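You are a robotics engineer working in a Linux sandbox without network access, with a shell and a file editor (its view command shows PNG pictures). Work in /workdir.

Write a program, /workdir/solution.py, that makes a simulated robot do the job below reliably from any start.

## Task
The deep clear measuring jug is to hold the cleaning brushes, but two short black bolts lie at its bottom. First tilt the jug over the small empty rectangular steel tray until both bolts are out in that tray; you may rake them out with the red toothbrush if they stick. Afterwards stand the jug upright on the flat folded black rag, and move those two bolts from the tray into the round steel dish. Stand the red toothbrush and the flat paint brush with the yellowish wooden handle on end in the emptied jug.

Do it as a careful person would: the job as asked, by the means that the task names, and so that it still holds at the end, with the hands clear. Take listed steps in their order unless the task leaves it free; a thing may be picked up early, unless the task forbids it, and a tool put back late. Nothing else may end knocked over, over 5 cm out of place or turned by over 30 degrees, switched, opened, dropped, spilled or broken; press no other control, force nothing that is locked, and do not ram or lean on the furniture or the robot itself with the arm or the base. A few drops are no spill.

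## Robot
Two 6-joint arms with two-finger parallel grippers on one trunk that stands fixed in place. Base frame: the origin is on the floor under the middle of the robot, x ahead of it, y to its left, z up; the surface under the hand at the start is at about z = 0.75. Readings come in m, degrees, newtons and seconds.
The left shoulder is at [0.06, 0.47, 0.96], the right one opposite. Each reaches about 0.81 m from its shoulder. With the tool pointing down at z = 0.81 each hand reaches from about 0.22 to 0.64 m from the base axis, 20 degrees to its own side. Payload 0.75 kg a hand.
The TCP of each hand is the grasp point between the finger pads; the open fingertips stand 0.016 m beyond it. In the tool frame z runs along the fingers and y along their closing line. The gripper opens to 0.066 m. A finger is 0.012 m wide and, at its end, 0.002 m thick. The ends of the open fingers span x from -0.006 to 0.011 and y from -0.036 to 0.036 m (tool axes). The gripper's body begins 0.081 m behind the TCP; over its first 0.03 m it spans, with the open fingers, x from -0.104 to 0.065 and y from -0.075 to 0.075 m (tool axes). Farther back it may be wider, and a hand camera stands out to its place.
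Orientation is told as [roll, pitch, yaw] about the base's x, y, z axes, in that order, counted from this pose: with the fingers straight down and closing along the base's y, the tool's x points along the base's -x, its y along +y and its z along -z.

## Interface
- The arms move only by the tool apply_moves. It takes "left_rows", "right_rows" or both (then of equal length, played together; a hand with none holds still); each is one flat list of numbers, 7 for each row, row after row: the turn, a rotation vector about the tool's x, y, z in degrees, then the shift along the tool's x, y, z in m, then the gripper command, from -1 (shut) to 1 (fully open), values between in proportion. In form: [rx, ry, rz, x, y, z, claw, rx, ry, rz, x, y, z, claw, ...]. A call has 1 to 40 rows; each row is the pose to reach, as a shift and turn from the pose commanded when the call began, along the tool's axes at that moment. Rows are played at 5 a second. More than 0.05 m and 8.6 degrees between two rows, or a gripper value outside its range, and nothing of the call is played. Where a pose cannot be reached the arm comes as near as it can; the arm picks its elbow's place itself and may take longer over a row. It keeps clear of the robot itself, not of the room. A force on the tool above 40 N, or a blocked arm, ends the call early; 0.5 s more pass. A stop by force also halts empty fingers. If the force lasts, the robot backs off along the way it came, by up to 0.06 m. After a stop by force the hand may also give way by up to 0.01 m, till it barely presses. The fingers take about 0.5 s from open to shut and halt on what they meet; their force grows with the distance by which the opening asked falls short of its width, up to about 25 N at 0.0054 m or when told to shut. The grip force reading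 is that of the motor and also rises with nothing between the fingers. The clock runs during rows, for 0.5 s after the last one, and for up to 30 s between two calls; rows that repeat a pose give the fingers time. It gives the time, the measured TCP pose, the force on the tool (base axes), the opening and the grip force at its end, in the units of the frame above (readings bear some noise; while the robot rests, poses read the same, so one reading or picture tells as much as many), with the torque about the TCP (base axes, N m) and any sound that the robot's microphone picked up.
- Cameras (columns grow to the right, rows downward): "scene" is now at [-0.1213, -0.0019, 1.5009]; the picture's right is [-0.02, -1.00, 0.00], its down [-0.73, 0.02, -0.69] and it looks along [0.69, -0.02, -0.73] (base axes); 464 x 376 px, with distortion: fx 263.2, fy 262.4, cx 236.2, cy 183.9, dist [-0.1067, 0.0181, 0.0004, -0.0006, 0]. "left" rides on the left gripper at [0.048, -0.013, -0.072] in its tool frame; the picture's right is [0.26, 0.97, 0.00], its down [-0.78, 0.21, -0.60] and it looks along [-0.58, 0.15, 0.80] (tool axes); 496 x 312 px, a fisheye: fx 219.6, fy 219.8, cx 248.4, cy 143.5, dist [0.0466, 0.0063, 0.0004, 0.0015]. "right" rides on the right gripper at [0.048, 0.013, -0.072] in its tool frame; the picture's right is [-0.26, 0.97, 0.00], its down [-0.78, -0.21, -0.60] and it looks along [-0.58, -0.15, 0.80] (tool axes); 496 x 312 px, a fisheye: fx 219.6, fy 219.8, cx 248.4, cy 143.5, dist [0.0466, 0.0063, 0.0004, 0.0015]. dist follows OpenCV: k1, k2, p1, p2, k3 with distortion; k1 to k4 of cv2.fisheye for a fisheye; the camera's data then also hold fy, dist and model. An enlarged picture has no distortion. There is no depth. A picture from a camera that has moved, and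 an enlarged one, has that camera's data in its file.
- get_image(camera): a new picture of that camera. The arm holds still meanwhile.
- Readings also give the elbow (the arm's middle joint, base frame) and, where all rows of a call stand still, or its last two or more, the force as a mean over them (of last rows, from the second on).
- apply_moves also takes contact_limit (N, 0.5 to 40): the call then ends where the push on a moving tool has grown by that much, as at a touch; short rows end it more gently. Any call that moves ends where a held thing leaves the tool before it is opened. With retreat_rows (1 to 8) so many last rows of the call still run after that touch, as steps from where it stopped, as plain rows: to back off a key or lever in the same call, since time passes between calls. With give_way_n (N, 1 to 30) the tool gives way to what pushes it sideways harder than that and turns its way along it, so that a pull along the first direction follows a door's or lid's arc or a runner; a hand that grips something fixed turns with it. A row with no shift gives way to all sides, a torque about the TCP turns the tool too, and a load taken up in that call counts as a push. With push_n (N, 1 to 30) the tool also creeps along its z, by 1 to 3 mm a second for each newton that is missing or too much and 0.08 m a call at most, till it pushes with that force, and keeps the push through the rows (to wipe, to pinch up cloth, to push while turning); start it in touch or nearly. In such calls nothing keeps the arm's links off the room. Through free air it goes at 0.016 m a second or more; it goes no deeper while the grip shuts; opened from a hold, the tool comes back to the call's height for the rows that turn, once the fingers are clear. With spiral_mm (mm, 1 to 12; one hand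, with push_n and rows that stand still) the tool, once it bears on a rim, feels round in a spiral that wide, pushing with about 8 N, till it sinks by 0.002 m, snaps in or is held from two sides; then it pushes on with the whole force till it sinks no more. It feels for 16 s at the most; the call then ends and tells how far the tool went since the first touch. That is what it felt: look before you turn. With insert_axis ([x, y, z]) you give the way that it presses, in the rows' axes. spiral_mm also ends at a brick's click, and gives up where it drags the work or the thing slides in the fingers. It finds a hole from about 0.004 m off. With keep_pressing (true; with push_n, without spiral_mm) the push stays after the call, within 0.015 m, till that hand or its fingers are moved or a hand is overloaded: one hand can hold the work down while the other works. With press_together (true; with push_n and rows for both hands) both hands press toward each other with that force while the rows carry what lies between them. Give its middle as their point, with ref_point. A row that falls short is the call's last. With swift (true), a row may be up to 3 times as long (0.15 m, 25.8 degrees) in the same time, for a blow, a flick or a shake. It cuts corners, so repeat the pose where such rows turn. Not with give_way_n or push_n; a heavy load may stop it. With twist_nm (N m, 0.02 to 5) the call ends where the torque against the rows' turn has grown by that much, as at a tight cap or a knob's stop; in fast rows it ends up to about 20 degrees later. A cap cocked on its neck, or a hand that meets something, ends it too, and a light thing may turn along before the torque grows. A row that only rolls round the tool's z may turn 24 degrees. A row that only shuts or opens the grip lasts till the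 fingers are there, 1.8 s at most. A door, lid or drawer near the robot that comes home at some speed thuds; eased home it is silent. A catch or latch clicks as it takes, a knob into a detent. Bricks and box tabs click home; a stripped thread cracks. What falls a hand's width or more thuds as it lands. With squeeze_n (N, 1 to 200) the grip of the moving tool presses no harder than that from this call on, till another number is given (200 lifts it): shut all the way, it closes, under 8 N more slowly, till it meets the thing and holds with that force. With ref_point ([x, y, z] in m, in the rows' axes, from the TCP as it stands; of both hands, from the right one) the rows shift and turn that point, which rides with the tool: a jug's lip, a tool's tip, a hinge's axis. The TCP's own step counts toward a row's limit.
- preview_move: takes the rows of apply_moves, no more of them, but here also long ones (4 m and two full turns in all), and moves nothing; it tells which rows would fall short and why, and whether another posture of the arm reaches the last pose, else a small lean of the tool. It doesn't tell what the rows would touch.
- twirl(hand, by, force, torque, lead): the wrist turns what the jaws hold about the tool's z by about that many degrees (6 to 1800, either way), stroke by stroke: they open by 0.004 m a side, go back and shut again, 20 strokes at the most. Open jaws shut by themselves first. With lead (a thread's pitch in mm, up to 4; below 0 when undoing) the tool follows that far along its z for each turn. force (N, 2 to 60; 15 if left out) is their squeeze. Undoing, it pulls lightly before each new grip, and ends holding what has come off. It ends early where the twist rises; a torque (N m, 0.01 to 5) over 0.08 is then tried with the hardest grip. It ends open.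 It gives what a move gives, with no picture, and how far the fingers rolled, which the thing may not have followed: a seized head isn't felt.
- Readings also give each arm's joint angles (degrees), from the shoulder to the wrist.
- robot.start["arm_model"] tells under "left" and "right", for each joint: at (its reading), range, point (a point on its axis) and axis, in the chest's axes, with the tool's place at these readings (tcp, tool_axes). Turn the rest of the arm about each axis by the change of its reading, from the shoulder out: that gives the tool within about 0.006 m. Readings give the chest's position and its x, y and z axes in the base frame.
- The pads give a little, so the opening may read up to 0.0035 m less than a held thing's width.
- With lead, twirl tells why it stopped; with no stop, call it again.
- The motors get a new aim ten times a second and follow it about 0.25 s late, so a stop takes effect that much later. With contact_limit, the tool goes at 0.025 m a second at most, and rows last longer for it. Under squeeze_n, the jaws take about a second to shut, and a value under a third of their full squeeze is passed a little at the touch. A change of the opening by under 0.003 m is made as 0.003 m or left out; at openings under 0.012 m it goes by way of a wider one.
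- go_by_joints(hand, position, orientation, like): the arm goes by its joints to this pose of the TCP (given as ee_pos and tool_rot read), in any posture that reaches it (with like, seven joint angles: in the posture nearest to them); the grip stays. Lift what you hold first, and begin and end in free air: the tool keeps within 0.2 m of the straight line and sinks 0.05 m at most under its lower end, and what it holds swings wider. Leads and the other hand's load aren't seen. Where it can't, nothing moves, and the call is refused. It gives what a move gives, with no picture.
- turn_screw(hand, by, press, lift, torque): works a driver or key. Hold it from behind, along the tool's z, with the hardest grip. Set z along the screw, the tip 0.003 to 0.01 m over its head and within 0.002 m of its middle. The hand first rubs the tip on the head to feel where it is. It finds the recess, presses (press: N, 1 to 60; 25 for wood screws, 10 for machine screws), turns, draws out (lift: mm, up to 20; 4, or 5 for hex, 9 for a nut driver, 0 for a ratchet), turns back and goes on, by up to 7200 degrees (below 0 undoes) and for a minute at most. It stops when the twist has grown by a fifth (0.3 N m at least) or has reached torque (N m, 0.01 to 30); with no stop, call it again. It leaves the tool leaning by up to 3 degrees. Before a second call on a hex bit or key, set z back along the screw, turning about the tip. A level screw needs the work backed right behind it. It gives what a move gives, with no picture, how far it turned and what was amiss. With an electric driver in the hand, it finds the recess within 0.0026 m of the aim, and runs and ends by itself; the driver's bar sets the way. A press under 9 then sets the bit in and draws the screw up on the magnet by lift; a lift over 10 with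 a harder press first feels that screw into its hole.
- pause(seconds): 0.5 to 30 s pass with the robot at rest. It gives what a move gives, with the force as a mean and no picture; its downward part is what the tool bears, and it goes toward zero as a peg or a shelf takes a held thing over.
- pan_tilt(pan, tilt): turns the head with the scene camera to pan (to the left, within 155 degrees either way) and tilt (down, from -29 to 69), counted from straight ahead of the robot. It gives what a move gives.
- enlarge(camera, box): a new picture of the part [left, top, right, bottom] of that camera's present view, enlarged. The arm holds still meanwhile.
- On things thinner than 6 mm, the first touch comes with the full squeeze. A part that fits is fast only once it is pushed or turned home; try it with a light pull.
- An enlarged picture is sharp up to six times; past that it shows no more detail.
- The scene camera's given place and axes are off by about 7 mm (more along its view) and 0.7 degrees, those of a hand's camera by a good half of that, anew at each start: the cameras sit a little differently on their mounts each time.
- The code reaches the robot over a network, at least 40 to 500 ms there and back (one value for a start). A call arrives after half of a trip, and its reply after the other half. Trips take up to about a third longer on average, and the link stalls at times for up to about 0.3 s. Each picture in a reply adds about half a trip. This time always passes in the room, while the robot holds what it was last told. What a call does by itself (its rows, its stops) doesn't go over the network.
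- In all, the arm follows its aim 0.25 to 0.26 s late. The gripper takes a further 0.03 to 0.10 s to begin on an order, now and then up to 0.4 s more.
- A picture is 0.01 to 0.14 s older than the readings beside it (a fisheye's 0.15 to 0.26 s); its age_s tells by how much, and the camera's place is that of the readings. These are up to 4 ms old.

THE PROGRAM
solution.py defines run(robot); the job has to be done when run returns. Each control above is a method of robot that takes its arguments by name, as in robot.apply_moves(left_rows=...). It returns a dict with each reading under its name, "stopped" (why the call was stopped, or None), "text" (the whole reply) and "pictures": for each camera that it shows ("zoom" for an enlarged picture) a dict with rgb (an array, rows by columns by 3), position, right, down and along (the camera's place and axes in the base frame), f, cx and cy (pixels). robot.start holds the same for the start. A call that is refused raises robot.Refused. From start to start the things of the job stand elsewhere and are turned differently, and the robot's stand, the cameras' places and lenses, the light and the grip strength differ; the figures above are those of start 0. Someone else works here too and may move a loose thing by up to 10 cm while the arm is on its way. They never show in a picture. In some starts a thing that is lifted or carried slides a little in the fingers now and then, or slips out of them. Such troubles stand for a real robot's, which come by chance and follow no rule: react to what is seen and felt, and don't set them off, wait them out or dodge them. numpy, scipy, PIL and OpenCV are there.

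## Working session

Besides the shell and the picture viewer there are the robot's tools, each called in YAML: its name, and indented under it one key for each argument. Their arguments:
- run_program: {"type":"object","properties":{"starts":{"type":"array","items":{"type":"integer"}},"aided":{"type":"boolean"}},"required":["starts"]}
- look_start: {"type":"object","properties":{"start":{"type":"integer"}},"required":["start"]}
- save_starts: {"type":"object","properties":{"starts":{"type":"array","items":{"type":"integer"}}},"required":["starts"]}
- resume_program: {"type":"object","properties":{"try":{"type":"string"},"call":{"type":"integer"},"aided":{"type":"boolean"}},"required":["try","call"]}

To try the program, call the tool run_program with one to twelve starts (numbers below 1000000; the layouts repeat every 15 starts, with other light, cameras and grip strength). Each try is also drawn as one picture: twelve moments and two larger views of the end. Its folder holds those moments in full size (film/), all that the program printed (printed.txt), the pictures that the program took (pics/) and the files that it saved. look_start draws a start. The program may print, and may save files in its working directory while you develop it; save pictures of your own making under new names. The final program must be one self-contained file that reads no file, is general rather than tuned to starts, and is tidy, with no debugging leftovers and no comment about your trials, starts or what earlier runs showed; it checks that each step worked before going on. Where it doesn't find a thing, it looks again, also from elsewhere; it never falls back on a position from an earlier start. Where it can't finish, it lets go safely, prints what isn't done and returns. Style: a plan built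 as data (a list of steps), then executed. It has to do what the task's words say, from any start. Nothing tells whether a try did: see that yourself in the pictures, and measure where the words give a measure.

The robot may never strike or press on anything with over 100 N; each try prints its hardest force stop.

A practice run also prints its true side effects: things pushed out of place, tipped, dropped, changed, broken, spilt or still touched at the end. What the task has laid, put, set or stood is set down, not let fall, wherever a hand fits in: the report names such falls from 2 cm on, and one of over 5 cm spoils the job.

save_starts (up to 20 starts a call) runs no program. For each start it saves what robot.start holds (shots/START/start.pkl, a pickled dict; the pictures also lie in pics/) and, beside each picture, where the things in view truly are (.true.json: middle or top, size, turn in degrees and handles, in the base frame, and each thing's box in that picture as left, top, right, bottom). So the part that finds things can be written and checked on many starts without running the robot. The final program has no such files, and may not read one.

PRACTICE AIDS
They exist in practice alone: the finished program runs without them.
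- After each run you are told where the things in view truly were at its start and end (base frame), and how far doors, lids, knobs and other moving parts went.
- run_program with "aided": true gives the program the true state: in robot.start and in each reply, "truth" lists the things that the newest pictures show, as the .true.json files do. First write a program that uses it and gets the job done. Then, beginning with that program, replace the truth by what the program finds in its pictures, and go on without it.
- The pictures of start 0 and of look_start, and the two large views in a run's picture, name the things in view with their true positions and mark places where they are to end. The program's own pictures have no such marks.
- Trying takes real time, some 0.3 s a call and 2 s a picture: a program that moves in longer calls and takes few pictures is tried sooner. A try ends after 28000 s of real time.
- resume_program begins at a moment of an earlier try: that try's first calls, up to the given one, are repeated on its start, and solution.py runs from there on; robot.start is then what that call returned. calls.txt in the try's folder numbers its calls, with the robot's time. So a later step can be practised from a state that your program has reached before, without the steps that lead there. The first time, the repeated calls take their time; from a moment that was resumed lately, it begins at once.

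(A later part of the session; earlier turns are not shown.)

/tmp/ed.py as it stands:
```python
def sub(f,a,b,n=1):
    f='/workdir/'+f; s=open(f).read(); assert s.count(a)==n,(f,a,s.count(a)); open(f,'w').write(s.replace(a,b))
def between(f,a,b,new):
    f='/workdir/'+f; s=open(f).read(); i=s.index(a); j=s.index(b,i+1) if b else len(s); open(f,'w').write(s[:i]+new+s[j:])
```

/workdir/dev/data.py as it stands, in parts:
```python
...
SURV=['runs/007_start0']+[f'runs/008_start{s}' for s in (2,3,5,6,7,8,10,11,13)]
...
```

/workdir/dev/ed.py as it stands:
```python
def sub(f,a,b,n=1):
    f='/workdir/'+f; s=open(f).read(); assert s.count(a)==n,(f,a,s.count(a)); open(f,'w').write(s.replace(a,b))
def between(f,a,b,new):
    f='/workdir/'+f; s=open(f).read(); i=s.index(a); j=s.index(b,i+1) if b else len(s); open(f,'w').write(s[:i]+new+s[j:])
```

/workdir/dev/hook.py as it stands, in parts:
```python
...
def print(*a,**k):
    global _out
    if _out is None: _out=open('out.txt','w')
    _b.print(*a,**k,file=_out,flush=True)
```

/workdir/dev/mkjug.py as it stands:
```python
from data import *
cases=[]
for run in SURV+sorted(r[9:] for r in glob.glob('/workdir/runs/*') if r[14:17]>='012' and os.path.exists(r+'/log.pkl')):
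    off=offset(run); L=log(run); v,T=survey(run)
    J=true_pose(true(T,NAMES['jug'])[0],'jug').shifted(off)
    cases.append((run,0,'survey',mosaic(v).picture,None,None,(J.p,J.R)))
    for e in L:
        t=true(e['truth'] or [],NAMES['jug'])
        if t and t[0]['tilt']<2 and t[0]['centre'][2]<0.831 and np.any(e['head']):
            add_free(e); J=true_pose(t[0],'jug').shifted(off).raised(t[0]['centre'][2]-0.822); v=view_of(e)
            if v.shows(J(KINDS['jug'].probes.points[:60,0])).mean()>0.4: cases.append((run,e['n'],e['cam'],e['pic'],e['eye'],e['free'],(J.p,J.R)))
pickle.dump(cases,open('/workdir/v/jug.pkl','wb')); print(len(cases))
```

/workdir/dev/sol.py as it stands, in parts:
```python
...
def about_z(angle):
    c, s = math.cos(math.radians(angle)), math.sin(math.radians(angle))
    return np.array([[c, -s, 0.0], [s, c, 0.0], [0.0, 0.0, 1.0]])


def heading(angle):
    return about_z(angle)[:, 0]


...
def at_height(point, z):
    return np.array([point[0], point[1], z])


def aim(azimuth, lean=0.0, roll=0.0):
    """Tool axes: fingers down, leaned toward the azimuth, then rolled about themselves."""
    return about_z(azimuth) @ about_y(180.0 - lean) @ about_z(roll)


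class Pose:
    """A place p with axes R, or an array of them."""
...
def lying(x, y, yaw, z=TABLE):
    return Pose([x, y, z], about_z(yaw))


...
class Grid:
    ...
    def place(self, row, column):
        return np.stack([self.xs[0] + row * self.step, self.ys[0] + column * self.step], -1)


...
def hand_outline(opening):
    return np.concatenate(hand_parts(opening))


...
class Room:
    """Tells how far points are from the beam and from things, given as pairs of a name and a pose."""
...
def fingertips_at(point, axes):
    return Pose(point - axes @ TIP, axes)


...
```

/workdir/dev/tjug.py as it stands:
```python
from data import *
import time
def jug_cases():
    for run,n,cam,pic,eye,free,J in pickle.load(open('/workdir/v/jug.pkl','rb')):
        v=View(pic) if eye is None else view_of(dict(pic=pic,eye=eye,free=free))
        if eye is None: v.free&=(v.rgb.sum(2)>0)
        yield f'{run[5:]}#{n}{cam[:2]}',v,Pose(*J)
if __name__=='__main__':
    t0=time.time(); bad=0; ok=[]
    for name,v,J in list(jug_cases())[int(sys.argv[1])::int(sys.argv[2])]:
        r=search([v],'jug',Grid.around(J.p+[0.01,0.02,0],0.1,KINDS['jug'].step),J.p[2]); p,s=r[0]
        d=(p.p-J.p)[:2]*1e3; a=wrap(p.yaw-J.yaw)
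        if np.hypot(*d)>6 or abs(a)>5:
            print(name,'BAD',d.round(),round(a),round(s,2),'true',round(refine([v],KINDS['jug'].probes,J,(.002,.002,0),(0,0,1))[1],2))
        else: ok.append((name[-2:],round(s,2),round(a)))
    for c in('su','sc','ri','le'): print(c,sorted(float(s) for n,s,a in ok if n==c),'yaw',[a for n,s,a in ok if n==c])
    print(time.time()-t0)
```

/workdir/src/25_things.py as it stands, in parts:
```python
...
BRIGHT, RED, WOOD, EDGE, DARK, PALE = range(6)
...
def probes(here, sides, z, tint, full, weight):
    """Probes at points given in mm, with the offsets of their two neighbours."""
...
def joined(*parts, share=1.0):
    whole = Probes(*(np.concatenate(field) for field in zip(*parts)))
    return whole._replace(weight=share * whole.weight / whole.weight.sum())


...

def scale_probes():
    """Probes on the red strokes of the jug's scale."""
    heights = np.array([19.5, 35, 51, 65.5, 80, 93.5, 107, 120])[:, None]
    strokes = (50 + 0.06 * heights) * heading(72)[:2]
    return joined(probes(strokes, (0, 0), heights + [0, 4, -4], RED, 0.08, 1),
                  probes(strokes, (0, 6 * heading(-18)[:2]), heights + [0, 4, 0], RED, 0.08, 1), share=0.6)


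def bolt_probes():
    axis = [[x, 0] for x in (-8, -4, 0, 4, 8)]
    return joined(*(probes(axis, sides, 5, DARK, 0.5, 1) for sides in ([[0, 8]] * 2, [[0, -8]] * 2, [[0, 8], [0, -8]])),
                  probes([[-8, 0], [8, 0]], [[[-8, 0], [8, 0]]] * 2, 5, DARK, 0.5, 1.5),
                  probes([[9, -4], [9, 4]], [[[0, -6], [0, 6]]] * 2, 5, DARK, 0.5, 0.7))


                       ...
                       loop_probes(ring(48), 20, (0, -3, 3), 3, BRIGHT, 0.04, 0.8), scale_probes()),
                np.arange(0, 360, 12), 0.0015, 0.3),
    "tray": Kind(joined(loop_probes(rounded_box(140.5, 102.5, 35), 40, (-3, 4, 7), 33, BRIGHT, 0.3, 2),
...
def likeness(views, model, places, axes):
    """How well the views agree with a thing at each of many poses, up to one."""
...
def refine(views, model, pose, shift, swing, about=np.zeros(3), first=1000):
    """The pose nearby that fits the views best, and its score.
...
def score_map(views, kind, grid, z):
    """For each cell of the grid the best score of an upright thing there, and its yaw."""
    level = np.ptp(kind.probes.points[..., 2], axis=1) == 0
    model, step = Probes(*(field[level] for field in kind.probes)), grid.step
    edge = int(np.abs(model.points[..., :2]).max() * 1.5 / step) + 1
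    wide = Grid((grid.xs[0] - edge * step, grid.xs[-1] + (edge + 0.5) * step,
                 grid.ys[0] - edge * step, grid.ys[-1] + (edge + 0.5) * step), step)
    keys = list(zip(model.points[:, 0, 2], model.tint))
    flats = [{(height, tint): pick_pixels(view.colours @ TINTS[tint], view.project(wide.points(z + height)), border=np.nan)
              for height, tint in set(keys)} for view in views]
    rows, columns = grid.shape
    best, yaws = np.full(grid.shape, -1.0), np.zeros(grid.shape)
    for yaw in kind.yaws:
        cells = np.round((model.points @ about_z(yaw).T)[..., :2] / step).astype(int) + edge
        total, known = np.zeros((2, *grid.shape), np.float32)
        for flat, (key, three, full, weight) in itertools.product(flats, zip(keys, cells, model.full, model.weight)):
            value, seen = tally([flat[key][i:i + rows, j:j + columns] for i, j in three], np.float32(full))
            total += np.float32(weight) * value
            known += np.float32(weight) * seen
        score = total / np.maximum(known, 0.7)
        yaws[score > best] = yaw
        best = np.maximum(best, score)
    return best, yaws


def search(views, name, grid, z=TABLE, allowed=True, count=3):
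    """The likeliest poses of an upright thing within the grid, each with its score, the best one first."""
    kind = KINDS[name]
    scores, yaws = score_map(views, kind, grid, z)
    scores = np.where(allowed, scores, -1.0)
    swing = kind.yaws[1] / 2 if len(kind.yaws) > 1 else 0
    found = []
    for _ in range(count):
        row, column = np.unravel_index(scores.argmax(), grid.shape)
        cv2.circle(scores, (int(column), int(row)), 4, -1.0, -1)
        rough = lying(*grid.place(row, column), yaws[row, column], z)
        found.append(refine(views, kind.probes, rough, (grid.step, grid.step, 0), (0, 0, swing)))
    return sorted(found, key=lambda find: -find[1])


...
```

View /workdir/v/a.png

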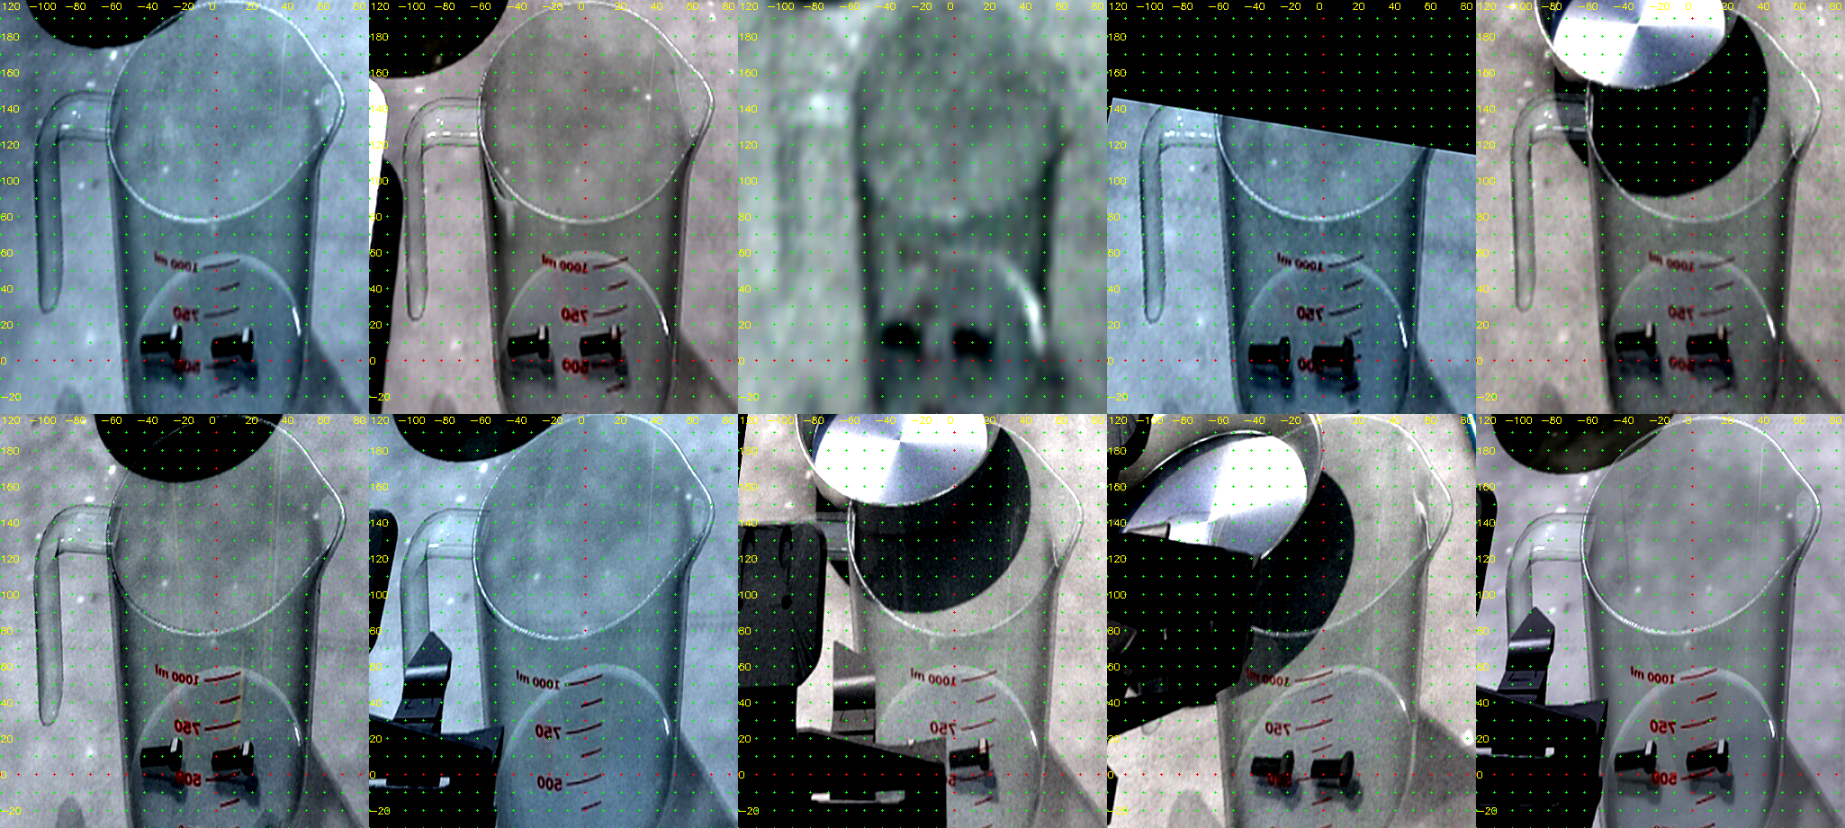

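```bash
cd /workdir/dev; python3 - <<'E'
from ed import *
f='src/25_things.py'
between(f,'def scale_probes','def bolt_probes','''def scale_probes():
    """Probes on the red strokes and figures of the jug's scale."""
    heights = np.array([19.5, 35, 51, 65.5, 80, 93.5, 107, 120])[:, None]
    strokes, figures = ((50 + 0.06 * heights) * heading(azimuth)[:2] for azimuth in (73.3, 104))
    return joined(probes(strokes, (0, 0), heights + [0, 4, -4], RED, 0.08, 1),
                  probes(strokes, (0, 6 * heading(-17)[:2]), heights + [0, 4, 0], RED, 0.08, 1),
                  probes(figures[1::2], (0, 0), heights[1::2] + [0, 8, -8], RED, 0.08, 0.5), share=1.2)


''')
sub(f,'''        rough = lying(*grid.place(row, column), yaws[row, column], z)
        found.append(refine(views, kind.probes, rough, (grid.step, grid.step, 0), (0, 0, swing)))
''','''        place = at_height(grid.place(row, column), z)
        yaw = likeness(views, kind.probes, np.tile(place, (len(turns), 1)), turns).argmax()
        found.append(refine(views, kind.probes, Pose(place, turns[yaw]), (grid.step, grid.step, 0), (0, 0, swing)))
''')
sub(f,'''    scores, yaws = score_map(views, kind, grid, z)
    scores = np.where(allowed, scores, -1.0)
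    swing = kind.yaws[1] / 2 if len(kind.yaws) > 1 else 0
''','''    scores = np.where(allowed, score_map(views, kind, grid, z), -1.0)
    swing = 2.5 * (len(kind.yaws) > 1)
    turns = np.array([about_z(yaw) for yaw in (range(0, 360, 2) if swing else [0])])
''')
sub(f,'''    """For each cell of the grid the best score of an upright thing there, and its yaw."""''','''    """For each cell of the grid the best score of an upright thing there."""''')
sub(f,'''    best, yaws = np.full(grid.shape, -1.0), np.zeros(grid.shape)
''','''    best = np.full(grid.shape, -1.0, np.float32)
''')
sub(f,'''        score = total / np.maximum(known, 0.7)
        yaws[score > best] = yaw
        best = np.maximum(best, score)
    return best, yaws
''','''        best = np.maximum(best, total / np.maximum(known, 0.7))
    return best
''')
sub(f,'''        cv2.circle(scores, (int(column), int(row)), 4, -1.0, -1)
''','''        scores[max(row - 4, 0):row + 5, max(column - 4, 0):column + 5] = -1.0
''')
sub(f,'np.arange(0, 360, 12), 0.0015, 0.3)','np.arange(0, 360, 24), 0.0015, 0.3)')
sub('dev/mkjug.py',"if t and t[0]","if run not in SURV and t and t[0]")
E
cd ..; ./build.sh; cd dev; python3 mkjug.py; (python3 tjug.py 0 2 > /tmp/a.txt & python3 tjug.py 1 2 > /tmp/b.txt; wait); cat /tmp/a.txt /tmp/b.txt
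python3 - <<'E'
from data import *
for lean,z,over in((70,0.105,0.012),(75,0.105,0.010),(80,0.105,0.010),(65,0.10,0.010),(70,0.1,0.009)):
    axes=aim(-90,lean,0); G=fingertips_at(np.array([-0.0955,0,z])+over*axes[:,2],axes)
    for op in(0.032,0.028):
        P=G(hand_outline(op)); d,i=Room([('jug',lying(0,0,0,0))]).tree.query(P); k=d.argmin(); print(lean,z,over,op,d[k].round(4),P[k],hand_outline(op)[k])
E
```

```text
72
014_start1#54ri BAD [ 23. -45.] -155 0.12 true -0.02
014_start1#74ri BAD [1. 0.] 8 0.18 true 0.16
su [0.55, 0.56, 0.57, 0.58, 0.59, 0.6, 0.66, 0.72] yaw [-3, -1, -3, -1, -1, -3, -2, -3]
sc [0.37, 0.46, 0.51, 0.53, 0.54, 0.57, 0.57, 0.58, 0.58, 0.59, 0.59, 0.62, 0.63, 0.65, 0.65, 0.66, 0.67, 0.68, 0.69, 0.7, 0.71, 0.74, 0.78] yaw [-2, -3, -2, -1, -1, -1, -3, -1, -2, -3, -2, -2, -1, 0, -1, 0, -1, 0, 0, -2, -1, -2, -2]
ri [0.21, 0.22, 0.23] yaw [0, 1, -2]
le [] yaw []
36.45783543586731
014_start0#75ri BAD [ 6. -3.] 87 0.21 true 0.25
014_start1#107ri BAD [ 11. -75.] -69 0.13 true 0.01
su [0.41, 0.43, 0.54, 0.57, 0.57, 0.58, 0.64, 0.64, 0.65, 0.66, 0.66] yaw [-3, -1, -2, -1, -1, -3, -2, -1, -2, -2, -1]
sc [0.37, 0.4, 0.45, 0.46, 0.51, 0.52, 0.54, 0.55, 0.59, 0.6, 0.61, 0.61, 0.65, 0.66, 0.68, 0.68, 0.71, 0.71, 0.72, 0.73, 0.75, 0.75] yaw [-2, -3, -2, -2, -2, -3, -2, -2, -1, -2, -2, -1, -2, -1, -1, -1, -2, -2, -2, -2, -2, -2]
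ri [0.19] yaw [0]
le [] yaw []
37.34026575088501
70 0.105 0.012 0.032 0.0023 [-0.067  0.011  0.127] [-0.012  0.029 -0.013]
70 0.105 0.012 0.028 0.0023 [-0.073  0.011  0.127] [-0.012  0.023 -0.013]
75 0.105 0.01 0.032 0.0051 [-0.07   0.011  0.124] [-0.011  0.026 -0.01 ]
75 0.105 0.01 0.028 0.0051 [-0.076  0.011  0.124] [-0.011  0.02  -0.01 ]
80 0.105 0.01 0.032 0.0067 [-0.07   0.013  0.123] [-0.011  0.026 -0.01 ]
80 0.105 0.01 0.028 0.0067 [-0.076  0.013  0.123] [-0.011  0.02  -0.01 ]
65 0.1 0.01 0.032 0.0018 [-0.053  0.03   0.145] [-0.024  0.043 -0.04 ]
65 0.1 0.01 0.028 0.0036 [-0.054  0.03   0.145] [-0.024  0.041 -0.04 ]
70 0.1 0.009 0.032 0.0041 [-0.054  0.032  0.14 ] [-0.022  0.042 -0.037]
70 0.1 0.009 0.028 0.0058 [-0.056  0.032  0.14 ] [-0.022  0.04  -0.037]
```

```bash
cd /workdir && ls && wc -l src/*.py && cat src/00_head.py src/10_geometry.py src/20_views.py
```

```text
__pycache__
build.sh
dev
mont.py
pics
runs
shots
solution.py
src
start0
v
   22 src/00_head.py
  118 src/10_geometry.py
  133 src/20_views.py
  209 src/25_things.py
   74 src/27_shapes.py
  190 src/30_arm.py
  164 src/40_calibration.py
  106 src/50_rig.py
  176 src/60_planning.py
  352 src/70_job.py
   42 src/80_plan.py
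 1586 total
"""Empty a measuring jug of two bolts, put the bolts in a dish and stand two brushes in the jug.

The program first calibrates its arms and cameras against each other on the grain of the bench.
It then finds each thing by its outline and colours, and works through a list of steps, each of
which is checked in new pictures before the next one begins.
"""
import functools
import itertools
import math
from collections import namedtuple

import cv2
import numpy as np
from scipy.optimize import least_squares
from scipy.spatial import ConvexHull, KDTree
from scipy.spatial.transform import Rotation

TABLE = 0.75                                # height of the bench
BENCH = (0.15, 0.88, -0.62, 0.62)           # x and y range in which things are sought
HANDS = ("right", "left")


# ---------------------------------------------------------------- geometry

UP = np.array([0.0, 0.0, 1.0])


class Trouble(Exception):
    """A step could not be done as planned."""


def unit(v):
    v = np.asarray(v, float)
    return v / (np.linalg.norm(v, axis=-1, keepdims=True) + 1e-12)


def wrap(angle):
    return (angle + 180.0) % 360.0 - 180.0


def turn(vector):
    """Rotation matrix of a rotation vector in degrees."""
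    return cv2.Rodrigues(np.radians(np.asarray(vector, float)))[0]


def turn_vector(matrix):
    return Rotation.from_matrix(matrix).as_rotvec(degrees=True)


def about_y(angle):
    c, s = math.cos(math.radians(angle)), math.sin(math.radians(angle))
    return np.array([[c, 0.0, s], [0.0, 1.0, 0.0], [-s, 0.0, c]])


def about_z(angle):
    c, s = math.cos(math.radians(angle)), math.sin(math.radians(angle))
    return np.array([[c, -s, 0.0], [s, c, 0.0], [0.0, 0.0, 1.0]])


def heading(angle):
    return about_z(angle)[:, 0]


def bearing(v):
    return math.degrees(math.atan2(v[1], v[0]))


def span(a, b):
    """Distance between two points as seen from above."""
    return math.hypot(a[0] - b[0], a[1] - b[1])


def at_height(point, z):
    return np.array([point[0], point[1], z])


def aim(azimuth, lean=0.0, roll=0.0):
    """Tool axes: fingers down, leaned toward the azimuth, then rolled about themselves."""
    return about_z(azimuth) @ about_y(180.0 - lean) @ about_z(roll)


class Pose:
    """A place p with axes R, or an array of them."""

    def __init__(self, p, R):
        self.p, self.R = np.array(p, float), np.array(R, float)

    def __matmul__(self, other):
        return Pose(self.p + (self.R @ other.p[..., None])[..., 0], self.R @ other.R)

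    def __getitem__(self, index):
        return Pose(self.p[index], self.R[index])

    def __call__(self, points):
        return np.asarray(points, float) @ self.R.T + self.p

    def inverse(self):
        return Pose(-self.R.T @ self.p, self.R.T)

    def shifted(self, by):
        return Pose(self.p + by, self.R)

    def raised(self, by):
        return self.shifted(by * UP)

    def toward(self, other, share):
        swing = turn_vector(other.R @ self.R.T)
        return Pose(self.p + share * (other.p - self.p), turn(share * swing) @ self.R)

    def gap(self, other):
        """Distance in m and angle in degrees to another pose."""
        cosine = (np.trace(other.R @ self.R.T) - 1) / 2
        return np.linalg.norm(other.p - self.p), math.degrees(math.acos(min(1.0, max(-1.0, cosine))))

    @property
    def yaw(self):
        return bearing(self.R[:, 0])

    @property
    def tilt(self):
        return math.degrees(math.acos(min(1.0, max(-1.0, self.R[2, 2]))))


def stacked(poses):
    return Pose([pose.p for pose in poses], [pose.R for pose in poses])


def in_steps(poses, length=0.02, angle=6.0):
    """The same chain of poses with no step longer than this."""
    steps = poses[:1]
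    for a, b in zip(poses, poses[1:]):
        count = int(max(np.divide(a.gap(b), (length, angle)))) + 1
        steps += [a.toward(b, (k + 1) / count) for k in range(count)]
    return steps


def lying(x, y, yaw, z=TABLE):
    return Pose([x, y, z], about_z(yaw))


# ---------------------------------------------------------------- pictures

class Grid:
    """A level raster: rows run along x, columns along y."""

    def __init__(self, bounds, step):
        self.step = step
        self.xs = np.arange(bounds[0], bounds[1], step)
        self.ys = np.arange(bounds[2], bounds[3], step)
        self.shape = (len(self.xs), len(self.ys))

    @classmethod
    def around(cls, centre, radius, step):
        return cls((centre[0] - radius, centre[0] + radius, centre[1] - radius, centre[1] + radius), step)

    def points(self, z):
        x, y = np.meshgrid(self.xs, self.ys, indexing="ij")
        return np.stack([x, y, np.full_like(x, z)], -1)

    def place(self, row, column):
        return np.stack([self.xs[0] + row * self.step, self.ys[0] + column * self.step], -1)


class View:
    """A picture with the pose of its camera; `free` marks the pixels that show the room."""

    def __init__(self, picture, pose=None):
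        self.picture = picture
        self.rgb = np.ascontiguousarray(picture["rgb"])
        axes = np.array([picture[k] for k in ("right", "down", "along")], float).T
        self.pose = pose or Pose(picture["position"], Rotation.from_matrix(axes).as_matrix())
        self.focal = np.array([picture["f"], picture.get("fy", picture["f"])], float)
        self.centre = np.array([picture["cx"], picture["cy"]], float)
        self.lens = picture.get("model")
        self.free = np.zeros(self.rgb.shape[:2], np.uint8)
        self.free[2:-2, 2:-2] = 1
        if self.lens == "fisheye":
            v, u = np.indices(self.free.shape)
            self.free[np.hypot(u - self.centre[0], v - self.centre[1]) > 0.48 * self.free.shape[1]] = 0

    @property
    def log_grey(self):
        return np.log(self.rgb.mean(2, dtype=np.float32) + 8)

    def colours(self):
        """Brightness, redness, the mild yellow of wood, and edges; not a number where the room is hidden."""
        red, green, blue = np.moveaxis(np.log(self.rgb.astype(np.float32) + 12), -1, 0)
        grey = (red + green + blue) / 3
        yellow = green - blue - np.median((green - blue)[self.free > 0])
        edges = np.log(blur(np.hypot(*np.gradient(blur(grey, 0.7))), 1.0) + 0.008)
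        colours = np.dstack([grey, blur(red - green, 0.7), blur(np.minimum(yellow, 0.5 - yellow), 0.8), edges])
        colours[self.free == 0] = np.nan
        return colours

    def project(self, points):
        x, y, z = np.moveaxis((np.asarray(points, float) - self.pose.p) @ self.pose.R, -1, 0)
        if self.lens == "fisheye":
            r = np.hypot(x, y) + 1e-12
            t = np.arctan2(r, z)
            gain = t * np.polyval([*self.picture["dist"][::-1], 1.0], t * t) / r
            u, v = gain * x, gain * y
        else:
            u, v = x / np.maximum(z, 1e-3), y / np.maximum(z, 1e-3)
            if self.lens:
                k1, k2, p1, p2, k3 = self.picture["dist"]
                r2 = u * u + v * v
                gain = np.polyval([k3, k2, k1, 1.0], r2)
                u, v = (u * gain + 2 * p1 * u * v + p2 * (r2 + 2 * u * u),
                        v * gain + 2 * p2 * u * v + p1 * (r2 + 2 * v * v))
        return np.stack([u, v], -1) * self.focal + self.centre

    def hide(self, points):
        """Marks the pixels behind a convex body as unknown."""
        ahead = points[(points - self.pose.p) @ self.pose.R[:, 2] > 0.01]
        if len(ahead) > 2:
            hull = cv2.convexHull(np.clip(self.project(ahead), -9000, 9000).astype(np.int32))
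            cv2.fillConvexPoly(self.free, hull, 0)
            cv2.polylines(self.free, [hull], True, 0, 5)

    def shows(self, points):
        return pick_pixels(self.free, self.project(points), cv2.INTER_NEAREST) > 0

    def flatten(self, image, grid, z):
        """The image as seen from above on the level z, and where that is known."""
        pixels = self.project(grid.points(z))
        return pick_pixels(image, pixels), pick_pixels(self.free, pixels, cv2.INTER_NEAREST)

    def box(self, points):
        """The part of this picture that holds the points, or None if they lie outside it."""
        pixels = self.project(points).reshape(-1, 2)
        size = np.array(self.free.shape[::-1])
        low, high = np.clip(pixels.min(0), 0, size - 1), np.clip(pixels.max(0), 0, size - 1)
        return [int(v) for v in (*low, *np.ceil(high))] if (high - low).min() > 8 else None


def pick_pixels(image, pixels, how=cv2.INTER_LINEAR, border=0):
    """Values of an image at an array of pixel positions."""
    shape = pixels.shape[:-1]
    flat = np.clip(pixels, -1e4, 1e4).astype(np.float32).reshape(-1, shape[-1] if shape else 1, 2)
    return cv2.remap(image, flat, None, how, borderValue=(border,) * 4).reshape(shape + image.shape[2:])


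def blur(image, sigma):
    return cv2.GaussianBlur(image, (0, 0), sigma)


def blur_within(image, mask, sigma):
    return blur(image * mask, sigma) / (blur(mask, sigma) + 1e-6)


def disc(radius):
    return cv2.getStructuringElement(cv2.MORPH_ELLIPSE, (2 * radius + 1, 2 * radius + 1))


def meet_level(origin, rays, z=TABLE):
    return origin + rays * ((z - origin[2]) / rays[..., 2])[..., None]


def mosaic(views, step=0.001):
    """Joins views from one place into one that looks straight down on the bench."""
    grid, eye = Grid((BENCH[0], BENCH[1] + 0.1, *BENCH[2:]), step), views[0].pose.p
    total, weight = 0.0, 1e-6
    for view in views:
        inside = view.flatten(cv2.distanceTransform(view.free, cv2.DIST_L2, 3), grid, TABLE)[0][..., None]
        total, weight = total + inside * view.flatten(view.rgb, grid, TABLE)[0], weight + inside
    joined = View(dict(rgb=(total / weight).astype(np.uint8), position=eye, right=[0, 1, 0], down=[1, 0, 0],
                       along=-UP, f=(eye[2] - TABLE) / step, cx=(eye[1] - grid.ys[0]) / step,
                       cy=(eye[0] - grid.xs[0]) / step))
    joined.free &= weight[..., 0] > 1
    return joined
```

```bash
cd /workdir && cat src/25_things.py src/27_shapes.py
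```

```text
# ---------------------------------------------------------------- what the things look like

# Each probe compares a colour measure at one point of a thing with that at two points beside it.
Probes = namedtuple("Probes", "points tint full weight")
BRIGHT, RED, WOOD, EDGE, DARK, PALE = range(6)
TINTS = np.r_[np.eye(4), -np.eye(4)[[BRIGHT, WOOD]]].astype(np.float32)


def probes(here, sides, z, tint, full, weight):
    """Probes at points given in mm, with the offsets of their two neighbours."""
    here = np.array(here, float)
    flat = np.stack([here, here + sides[0], here + sides[1]], 1)
    ones = np.ones(len(here))
    return Probes(np.dstack([flat, z * np.ones(flat.shape[:2])]) * 1e-3, (ones * tint).astype(int),
                  ones * full, ones * weight / len(here))


def loop_probes(corners, count, offsets, *rest):
    """Probes round an anticlockwise outline; the three offsets count outward from it."""
    closed = np.array([*corners, corners[0]], float)
    marks = np.r_[0, np.cumsum(np.linalg.norm(np.diff(closed, axis=0), axis=1))]
    at = (np.arange(count) + 0.5) * marks[-1] / count
    here, ahead, behind = (np.stack([np.interp(at + d, marks, c) for c in closed.T], 1) for d in (0, 1, -1))
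    out = unit(ahead - behind)[:, ::-1] * [1, -1]
    return probes(here + offsets[0] * out, [(o - offsets[0]) * out for o in offsets[1:]], *rest)


def bar_probes(start, end, width, *rest):
    """Probes along the x axis that look to both sides of it."""
    return probes([[x, 0] for x in np.linspace(start, end, 5)], ([0, width], [0, -width]), *rest)


def joined(*parts, share=1.0):
    whole = Probes(*(np.concatenate(field) for field in zip(*parts)))
    return whole._replace(weight=share * whole.weight / whole.weight.sum())


def ring(radius, count=72):
    angles = np.linspace(0, 2 * np.pi, count, endpoint=False)
    return np.reshape(radius, (-1, 1)) * np.stack([np.cos(angles), np.sin(angles)], 1)


def rounded_box(half_x, half_y, radius):
    arc = ring(radius, 32) @ about_z(5.6)[:2, :2].T
    return arc + np.sign(arc) * [half_x - radius, half_y - radius]


# The jug's x axis points to its spout, that of a brush to its bristles, that of the rag to its wide part.
JUG_HEIGHT, JUG_FLOOR, JUG_LIP = 0.1445, 0.003, np.array([0.0702, 0.0, 0.1445])
JUG_RIM = ring(58.8 + 11.4 * np.exp(-(wrap(np.arange(0, 360, 5)) / 17.5) ** 2))
RAG_OUTLINE = ((-33, 3), (-30, 24), (-97, 53), (-137, 25), (-97, -22), (-44, -26), (-31, -44), (5, -47),
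               (38, -64), (76, -58), (96, -38), (130, -13), (138, 27), (126, 63), (58, 61))
RAG_MIDDLE = np.array([0.057, 0.0, 0.0])
BRUSHES = {"toothbrush": (-0.082, 0.081), "paint brush": (-0.075, 0.076)}       # x of the two ends
# the outline and the height of what other things can rest on
FLOORS = {"tray": (rounded_box(120, 81, 16), 0.002), "dish": (ring(60), 0.002), "rag": (RAG_OUTLINE, 0.006),
          "jug": (ring(48), JUG_FLOOR)}


def scale_probes():
    """Probes on the red strokes and figures of the jug's scale."""
    heights = np.array([19.5, 35, 51, 65.5, 80, 93.5, 107, 120])[:, None]
    strokes, figures = ((50 + 0.06 * heights) * heading(azimuth)[:2] for azimuth in (73.3, 104))
    return joined(probes(strokes, (0, 0), heights + [0, 4, -4], RED, 0.08, 1),
                  probes(strokes, (0, 6 * heading(-17)[:2]), heights + [0, 4, 0], RED, 0.08, 1),
                  probes(figures[1::2], (0, 0), heights[1::2] + [0, 8, -8], RED, 0.08, 0.5), share=1.2)


def bolt_probes():
    axis = [[x, 0] for x in (-8, -4, 0, 4, 8)]
    return joined(*(probes(axis, sides, 5, DARK, 0.5, 1) for sides in ([[0, 8]] * 2, [[0, -8]] * 2, [[0, 8], [0, -8]])),
                  probes([[-8, 0], [8, 0]], [[[-8, 0], [8, 0]]] * 2, 5, DARK, 0.5, 1.5),
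                  probes([[9, -4], [9, 4]], [[[0, -6], [0, 6]]] * 2, 5, DARK, 0.5, 0.7))


# probes, the yaws worth trying, the step of the search and the least score of a find
Kind = namedtuple("Kind", "probes yaws step enough")
KINDS = {
    "jug": Kind(joined(loop_probes(JUG_RIM, 60, (0, -2.5, 2.5), 144.5, BRIGHT, 0.06, 2),
                       loop_probes(JUG_RIM, 30, (0, -5, 5), 144.5, EDGE, 0.4, 1),
                       loop_probes(ring(48), 20, (0, -3, 3), 3, BRIGHT, 0.04, 0.8), scale_probes()),
                np.arange(0, 360, 24), 0.0015, 0.3),
    "tray": Kind(joined(loop_probes(rounded_box(140.5, 102.5, 35), 40, (-3, 4, 7), 33, BRIGHT, 0.3, 2),
                        loop_probes(rounded_box(140.5, 102.5, 35), 20, (-6, -15, -17), 33, BRIGHT, 0.3, 1)),
                 np.arange(0, 180, 4), 0.003, 0.45),
    "dish": Kind(joined(loop_probes(ring(73.5), 48, (0, -8, 7), 40, EDGE, 0.5, 4),
                        loop_probes(ring(35), 12, (0, 60, 60), 2, BRIGHT, 0.3, 1)),
                 np.zeros(1), 0.0015, 0.45),
    "rag": Kind(joined(loop_probes(RAG_OUTLINE, 50, (-5, 7, 7), 6, DARK, 0.5, 1)), np.arange(0, 360, 6), 0.004, 0.5),
    "toothbrush": Kind(joined(bar_probes(-61, -31, 10, 7, RED, 0.35, 3),
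                              probes([[-61, 0], [-31, 0]], [[[-9, 0], [9, 0]]] * 2, 7, RED, 0.3, 1),
                              bar_probes(-15, 45, 9, 7, RED, 0.07, 1), bar_probes(-15, 45, 9, 7, BRIGHT, 0.2, 1),
                              probes([[46, 0]], ([16, 0], [26, 0]), 7, BRIGHT, 0.3, 0.5)),
                       np.arange(0, 360, 5), 0.002, 0.5),
    "paint brush": Kind(joined(bar_probes(-40, 0, 13, 7, WOOD, 0.12, 3), bar_probes(46, 66, 22, 7, WOOD, 0.12, 1),
                               bar_probes(-40, 0, 12, 7, BRIGHT, 0.3, 1), bar_probes(19, 38, 17, 7, BRIGHT, 0.3, 1),
                               probes([[19, 0], [29, 6], [29, -6], [38, 0]], ([-29, 0], [26, 0]), 7, PALE, 0.1, 1.5),
                               probes([[-41, 0], [11, 0]], [[[-8, 0], [8, 0]]] * 2, 7, WOOD, 0.12, 1.5),
                               probes([[10, -8], [10, 8]], [[[0, -8], [0, 8]]] * 2, 7, WOOD, 0.12, 1)),
                        np.arange(0, 360, 5), 0.002, 0.45),
    "bolt": Kind(bolt_probes(), np.arange(0, 360, 15), 0.0015, 0.5)}


# ---------------------------------------------------------------- finding them

def tally(samples, full):
    """What probes add to a score and to the share that was seen, from their three samples in a view."""
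    value = np.tanh((samples[0] - np.maximum(samples[1], samples[2])) / full)
    seen = value == value
    return np.where(seen, np.maximum(value, -0.3), 0), seen


def likeness(views, model, places, axes):
    """How well the views agree with a thing at each of many poses, up to one."""
    points = model.points.reshape(-1, 3) @ np.swapaxes(axes, 1, 2) + places[:, None]
    total, known = 0.0, 0.0
    for view in views:
        colours = pick_pixels(view.colours, view.project(points), border=np.nan).reshape(len(places), -1, 3, 4)
        value, seen = tally(np.einsum("pnkc,nc->kpn", colours, TINTS[model.tint]), model.full)
        total, known = total + value @ model.weight, known + seen @ model.weight
    return total / np.maximum(known, 0.7)


def refine(views, model, pose, shift, swing, about=np.zeros(3), first=1000):
    """The pose nearby that fits the views best, and its score.

    Shift and swing give the doubt along and about the thing's own axes, in m and degrees.
    """
    chance = np.random.default_rng(0)
    free = np.r_[shift, swing] > 0
    middle, spread = np.zeros(free.sum()), np.diag(np.r_[shift, swing][free] ** 2)

    def placed(changes):
        full = np.zeros((len(changes), 6))
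        full[:, free] = changes
        turns = Rotation.from_rotvec(full[:, 3:], degrees=True).as_matrix()
        return pose(full[:, :3] + about - turns @ about), pose.R @ turns

    best = middle[None]
    for share in (1, 2, 3, 4, 4, 4):
        changes = np.r_[best, chance.multivariate_normal(middle, spread, first // share)]
        best = changes[np.argsort(-likeness(views, model, *placed(changes)))[:12]]
        middle, spread = best.mean(0), 1.5 * np.cov(best.T) + 0.05 * spread
    places, axes = placed(best[:1])
    return Pose(places[0], axes[0]), likeness(views, model, places, axes)[0]


def score_map(views, kind, grid, z):
    """For each cell of the grid the best score of an upright thing there."""
    level = np.ptp(kind.probes.points[..., 2], axis=1) == 0
    model, step = Probes(*(field[level] for field in kind.probes)), grid.step
    edge = int(np.abs(model.points[..., :2]).max() * 1.5 / step) + 1
    wide = Grid((grid.xs[0] - edge * step, grid.xs[-1] + (edge + 0.5) * step,
                 grid.ys[0] - edge * step, grid.ys[-1] + (edge + 0.5) * step), step)
    keys = list(zip(model.points[:, 0, 2], model.tint))
    flats = [{(height, tint): pick_pixels(view.colours @ TINTS[tint], view.project(wide.points(z + height)), border=np.nan)
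              for height, tint in set(keys)} for view in views]
    rows, columns = grid.shape
    best = np.full(grid.shape, -1.0, np.float32)
    for yaw in kind.yaws:
        cells = np.round((model.points @ about_z(yaw).T)[..., :2] / step).astype(int) + edge
        total, known = np.zeros((2, *grid.shape), np.float32)
        for flat, (key, three, full, weight) in itertools.product(flats, zip(keys, cells, model.full, model.weight)):
            value, seen = tally([flat[key][i:i + rows, j:j + columns] for i, j in three], np.float32(full))
            total += np.float32(weight) * value
            known += np.float32(weight) * seen
        best = np.maximum(best, total / np.maximum(known, 0.7))
    return best


def search(views, name, grid, z=TABLE, allowed=True, count=3):
    """The likeliest poses of an upright thing within the grid, each with its score, the best one first."""
    kind = KINDS[name]
    scores = np.where(allowed, score_map(views, kind, grid, z), -1.0)
    swing = 2.5 * (len(kind.yaws) > 1)
    turns = np.array([about_z(yaw) for yaw in (range(0, 360, 2) if swing else [0])])
    found = []
    for _ in range(count):
        row, column = np.unravel_index(scores.argmax(), grid.shape)
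        scores[max(row - 4, 0):row + 5, max(column - 4, 0):column + 5] = -1.0
        place = at_height(grid.place(row, column), z)
        yaw = likeness(views, kind.probes, np.tile(place, (len(turns), 1)), turns).argmax()
        found.append(refine(views, kind.probes, Pose(place, turns[yaw]), (grid.step, grid.step, 0), (0, 0, swing)))
    return sorted(found, key=lambda find: -find[1])


def find_bolts(views, grid, z, allowed):
    """Poses of the distinct bolts that lie on the level z, the clearest first."""
    bolts, shank = [], np.linspace([-0.007, 0, 0], [0.007, 0, 0], 8)
    for pose, score in search(views, "bolt", grid, z, allowed, count=6):
        apart = (np.linalg.norm(pose(shank)[:, None] - other(shank), axis=-1).min() > 0.006 for other in bolts)
        if score >= KINDS["bolt"].enough and all(apart):
            bolts.append(pose)
    return bolts


def find_standing(view, name, jug):
    """The pose of a brush on its bristles in the jug that fits the view best, and its score."""
    chance, count = np.random.default_rng(0), 20000
    feet, tops = (jug(np.c_[radius * np.sqrt(chance.random((count, 1))) * unit(chance.normal(size=(count, 2))),
                            np.full(count, z)]) for radius, z in ((0.045, JUG_FLOOR), (0.075, JUG_HEIGHT)))
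    down = unit(feet - tops)
    across = unit(np.cross(view.pose.p - jug.p, down))
    axes = np.stack([down, across, np.cross(down, across)], -1)
    places = feet - axes @ [BRUSHES[name][1], 0.0, 0.0045]
    best = likeness([view], KINDS[name].probes, places, axes).argmax()
    return refine([view], KINDS[name].probes, Pose(places[best], axes[best]), (0.002, 0.002, 0), (0, 2, 2))


# ---------------------------------------------------------------- solid shapes, as clouds of points

BEAM_FRONT, BEAM_TOP = 0.187, 0.84          # the beam that carries the arms
TIP = np.array([0.0045, 0.0, 0.016])        # between the fingertips, in tool axes


def loft(sections, spacing):
    """Points on the skin that joins outlines given in mm, each with its height."""
    rings = [np.c_[outline, np.full(len(outline), z)] for outline, z in sections]

    def between(a, b):
        return np.linspace(a, b, int(np.linalg.norm(b - a, axis=-1).max() / spacing) + 2)

    skin = np.concatenate([between(a, b) for a, b in zip(rings, rings[1:])])
    points = np.concatenate([between(skin[:, k - 1], skin[:, k]).reshape(-1, 3) for k in range(skin.shape[1])])
    return 1e-3 * points[np.unique(np.round(points / spacing), axis=0, return_index=True)[1]]


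def square(x0, x1, y0, y1):
    return np.array([[x0, y0], [x1, y0], [x1, y1], [x0, y1]], float)


def block(x0, x1, y0, y1, z0, z1, spacing):
    return loft([(square(x0, x1, y0, y1), z) for z in (z0, z1)], spacing)


# height, x range, and inner and outer face of a finger
FINGER = loft([(square(*outline), z) for z, *outline in (
    (16, -1, 10, 0, 2), (0, -7, 12, 1.4, 9), (-20, -15, 17, 3, 18), (-40, -24, 21, 4.8, 27),
    (-52, -27, 28, 5.8, 28), (-75, -20, 20, 7.7, 28))], 4)
HAND_BODY = (block(-22, 22, -76, 76, -73, -100, 10), block(20, 66, -26, 26, -70, -105, 10),
             block(-115, -20, -22, 22, -92, -138, 10), block(-40, 40, -40, 40, -100, -235, 16))
HAND_CORNERS = np.concatenate(HAND_BODY)[ConvexHull(np.concatenate(HAND_BODY)).vertices]


def hand_parts(opening):
    return [(FINGER + [0, opening / 2, 0]) * [1, side, 1] for side in (-1, 1)] + list(HAND_BODY)


def hand_outline(opening):
    return np.concatenate(hand_parts(opening))


JUG_HANDLE = np.r_[block(-90, -58, -10, 10, 129, 139, 3), block(-101, -90, -10, 10, 25, 135, 3)]
SOLIDS = {
    "jug": np.r_[loft([(ring(50), 0), (ring(58), 130), (JUG_RIM, 144.5)], 3), JUG_HANDLE],
    "tray": loft([(rounded_box(*size), z) for z, *size in (
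        (3, 115, 76, 12), (8, 120, 81, 16), (33, 128, 90, 24), (33, 140.5, 102.5, 35))], 2),
    "dish": loft([(ring(60), 2), (ring(72), 38), (ring(75), 41)], 3),
    "rag": loft([(np.array(RAG_OUTLINE[:6]), z) for z in (0, 14)], 4),
    "toothbrush": np.r_[block(-82, 53, -5, 5, 0, 9, 3), block(53, 81, -6, 6, 0, 15, 3)],
    "paint brush": np.r_[block(-75, 0, -8, 8, 0, 9, 3), block(0, 76, -14, 14, 0, 9, 3)],
    "bolt": np.r_[block(-11.5, 6, -3.5, 3.5, 0, 8, 2), block(6, 11.5, -5.5, 5.5, 0, 11, 2)]}


class Room:
    """Tells how far points are from the beam and from things, given as pairs of a name and a pose."""

    def __init__(self, things):
        self.tree = KDTree(np.concatenate([np.zeros((1, 3))] + [pose(SOLIDS[name]) for name, pose in things]))

    def clearance(self, points, enough=0.015):
        beam = np.maximum(points[:, 0] - BEAM_FRONT, points[:, 2] - BEAM_TOP).min()
        return min(beam, enough, self.tree.query(points, distance_upper_bound=enough)[0].min())


def rests_on(name, pose, points):
    """Which of the points lie over the floor of the tray, the dish or the rag."""
    corners = np.array(FLOORS[name][0], np.float32)
    local = 1e3 * pose.inverse()(points)[..., :2]
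    inside = [cv2.pointPolygonTest(corners, (x, y), False) >= 0 for x, y in local.reshape(-1, 2)]
    return np.reshape(inside, local.shape[:-1])
```

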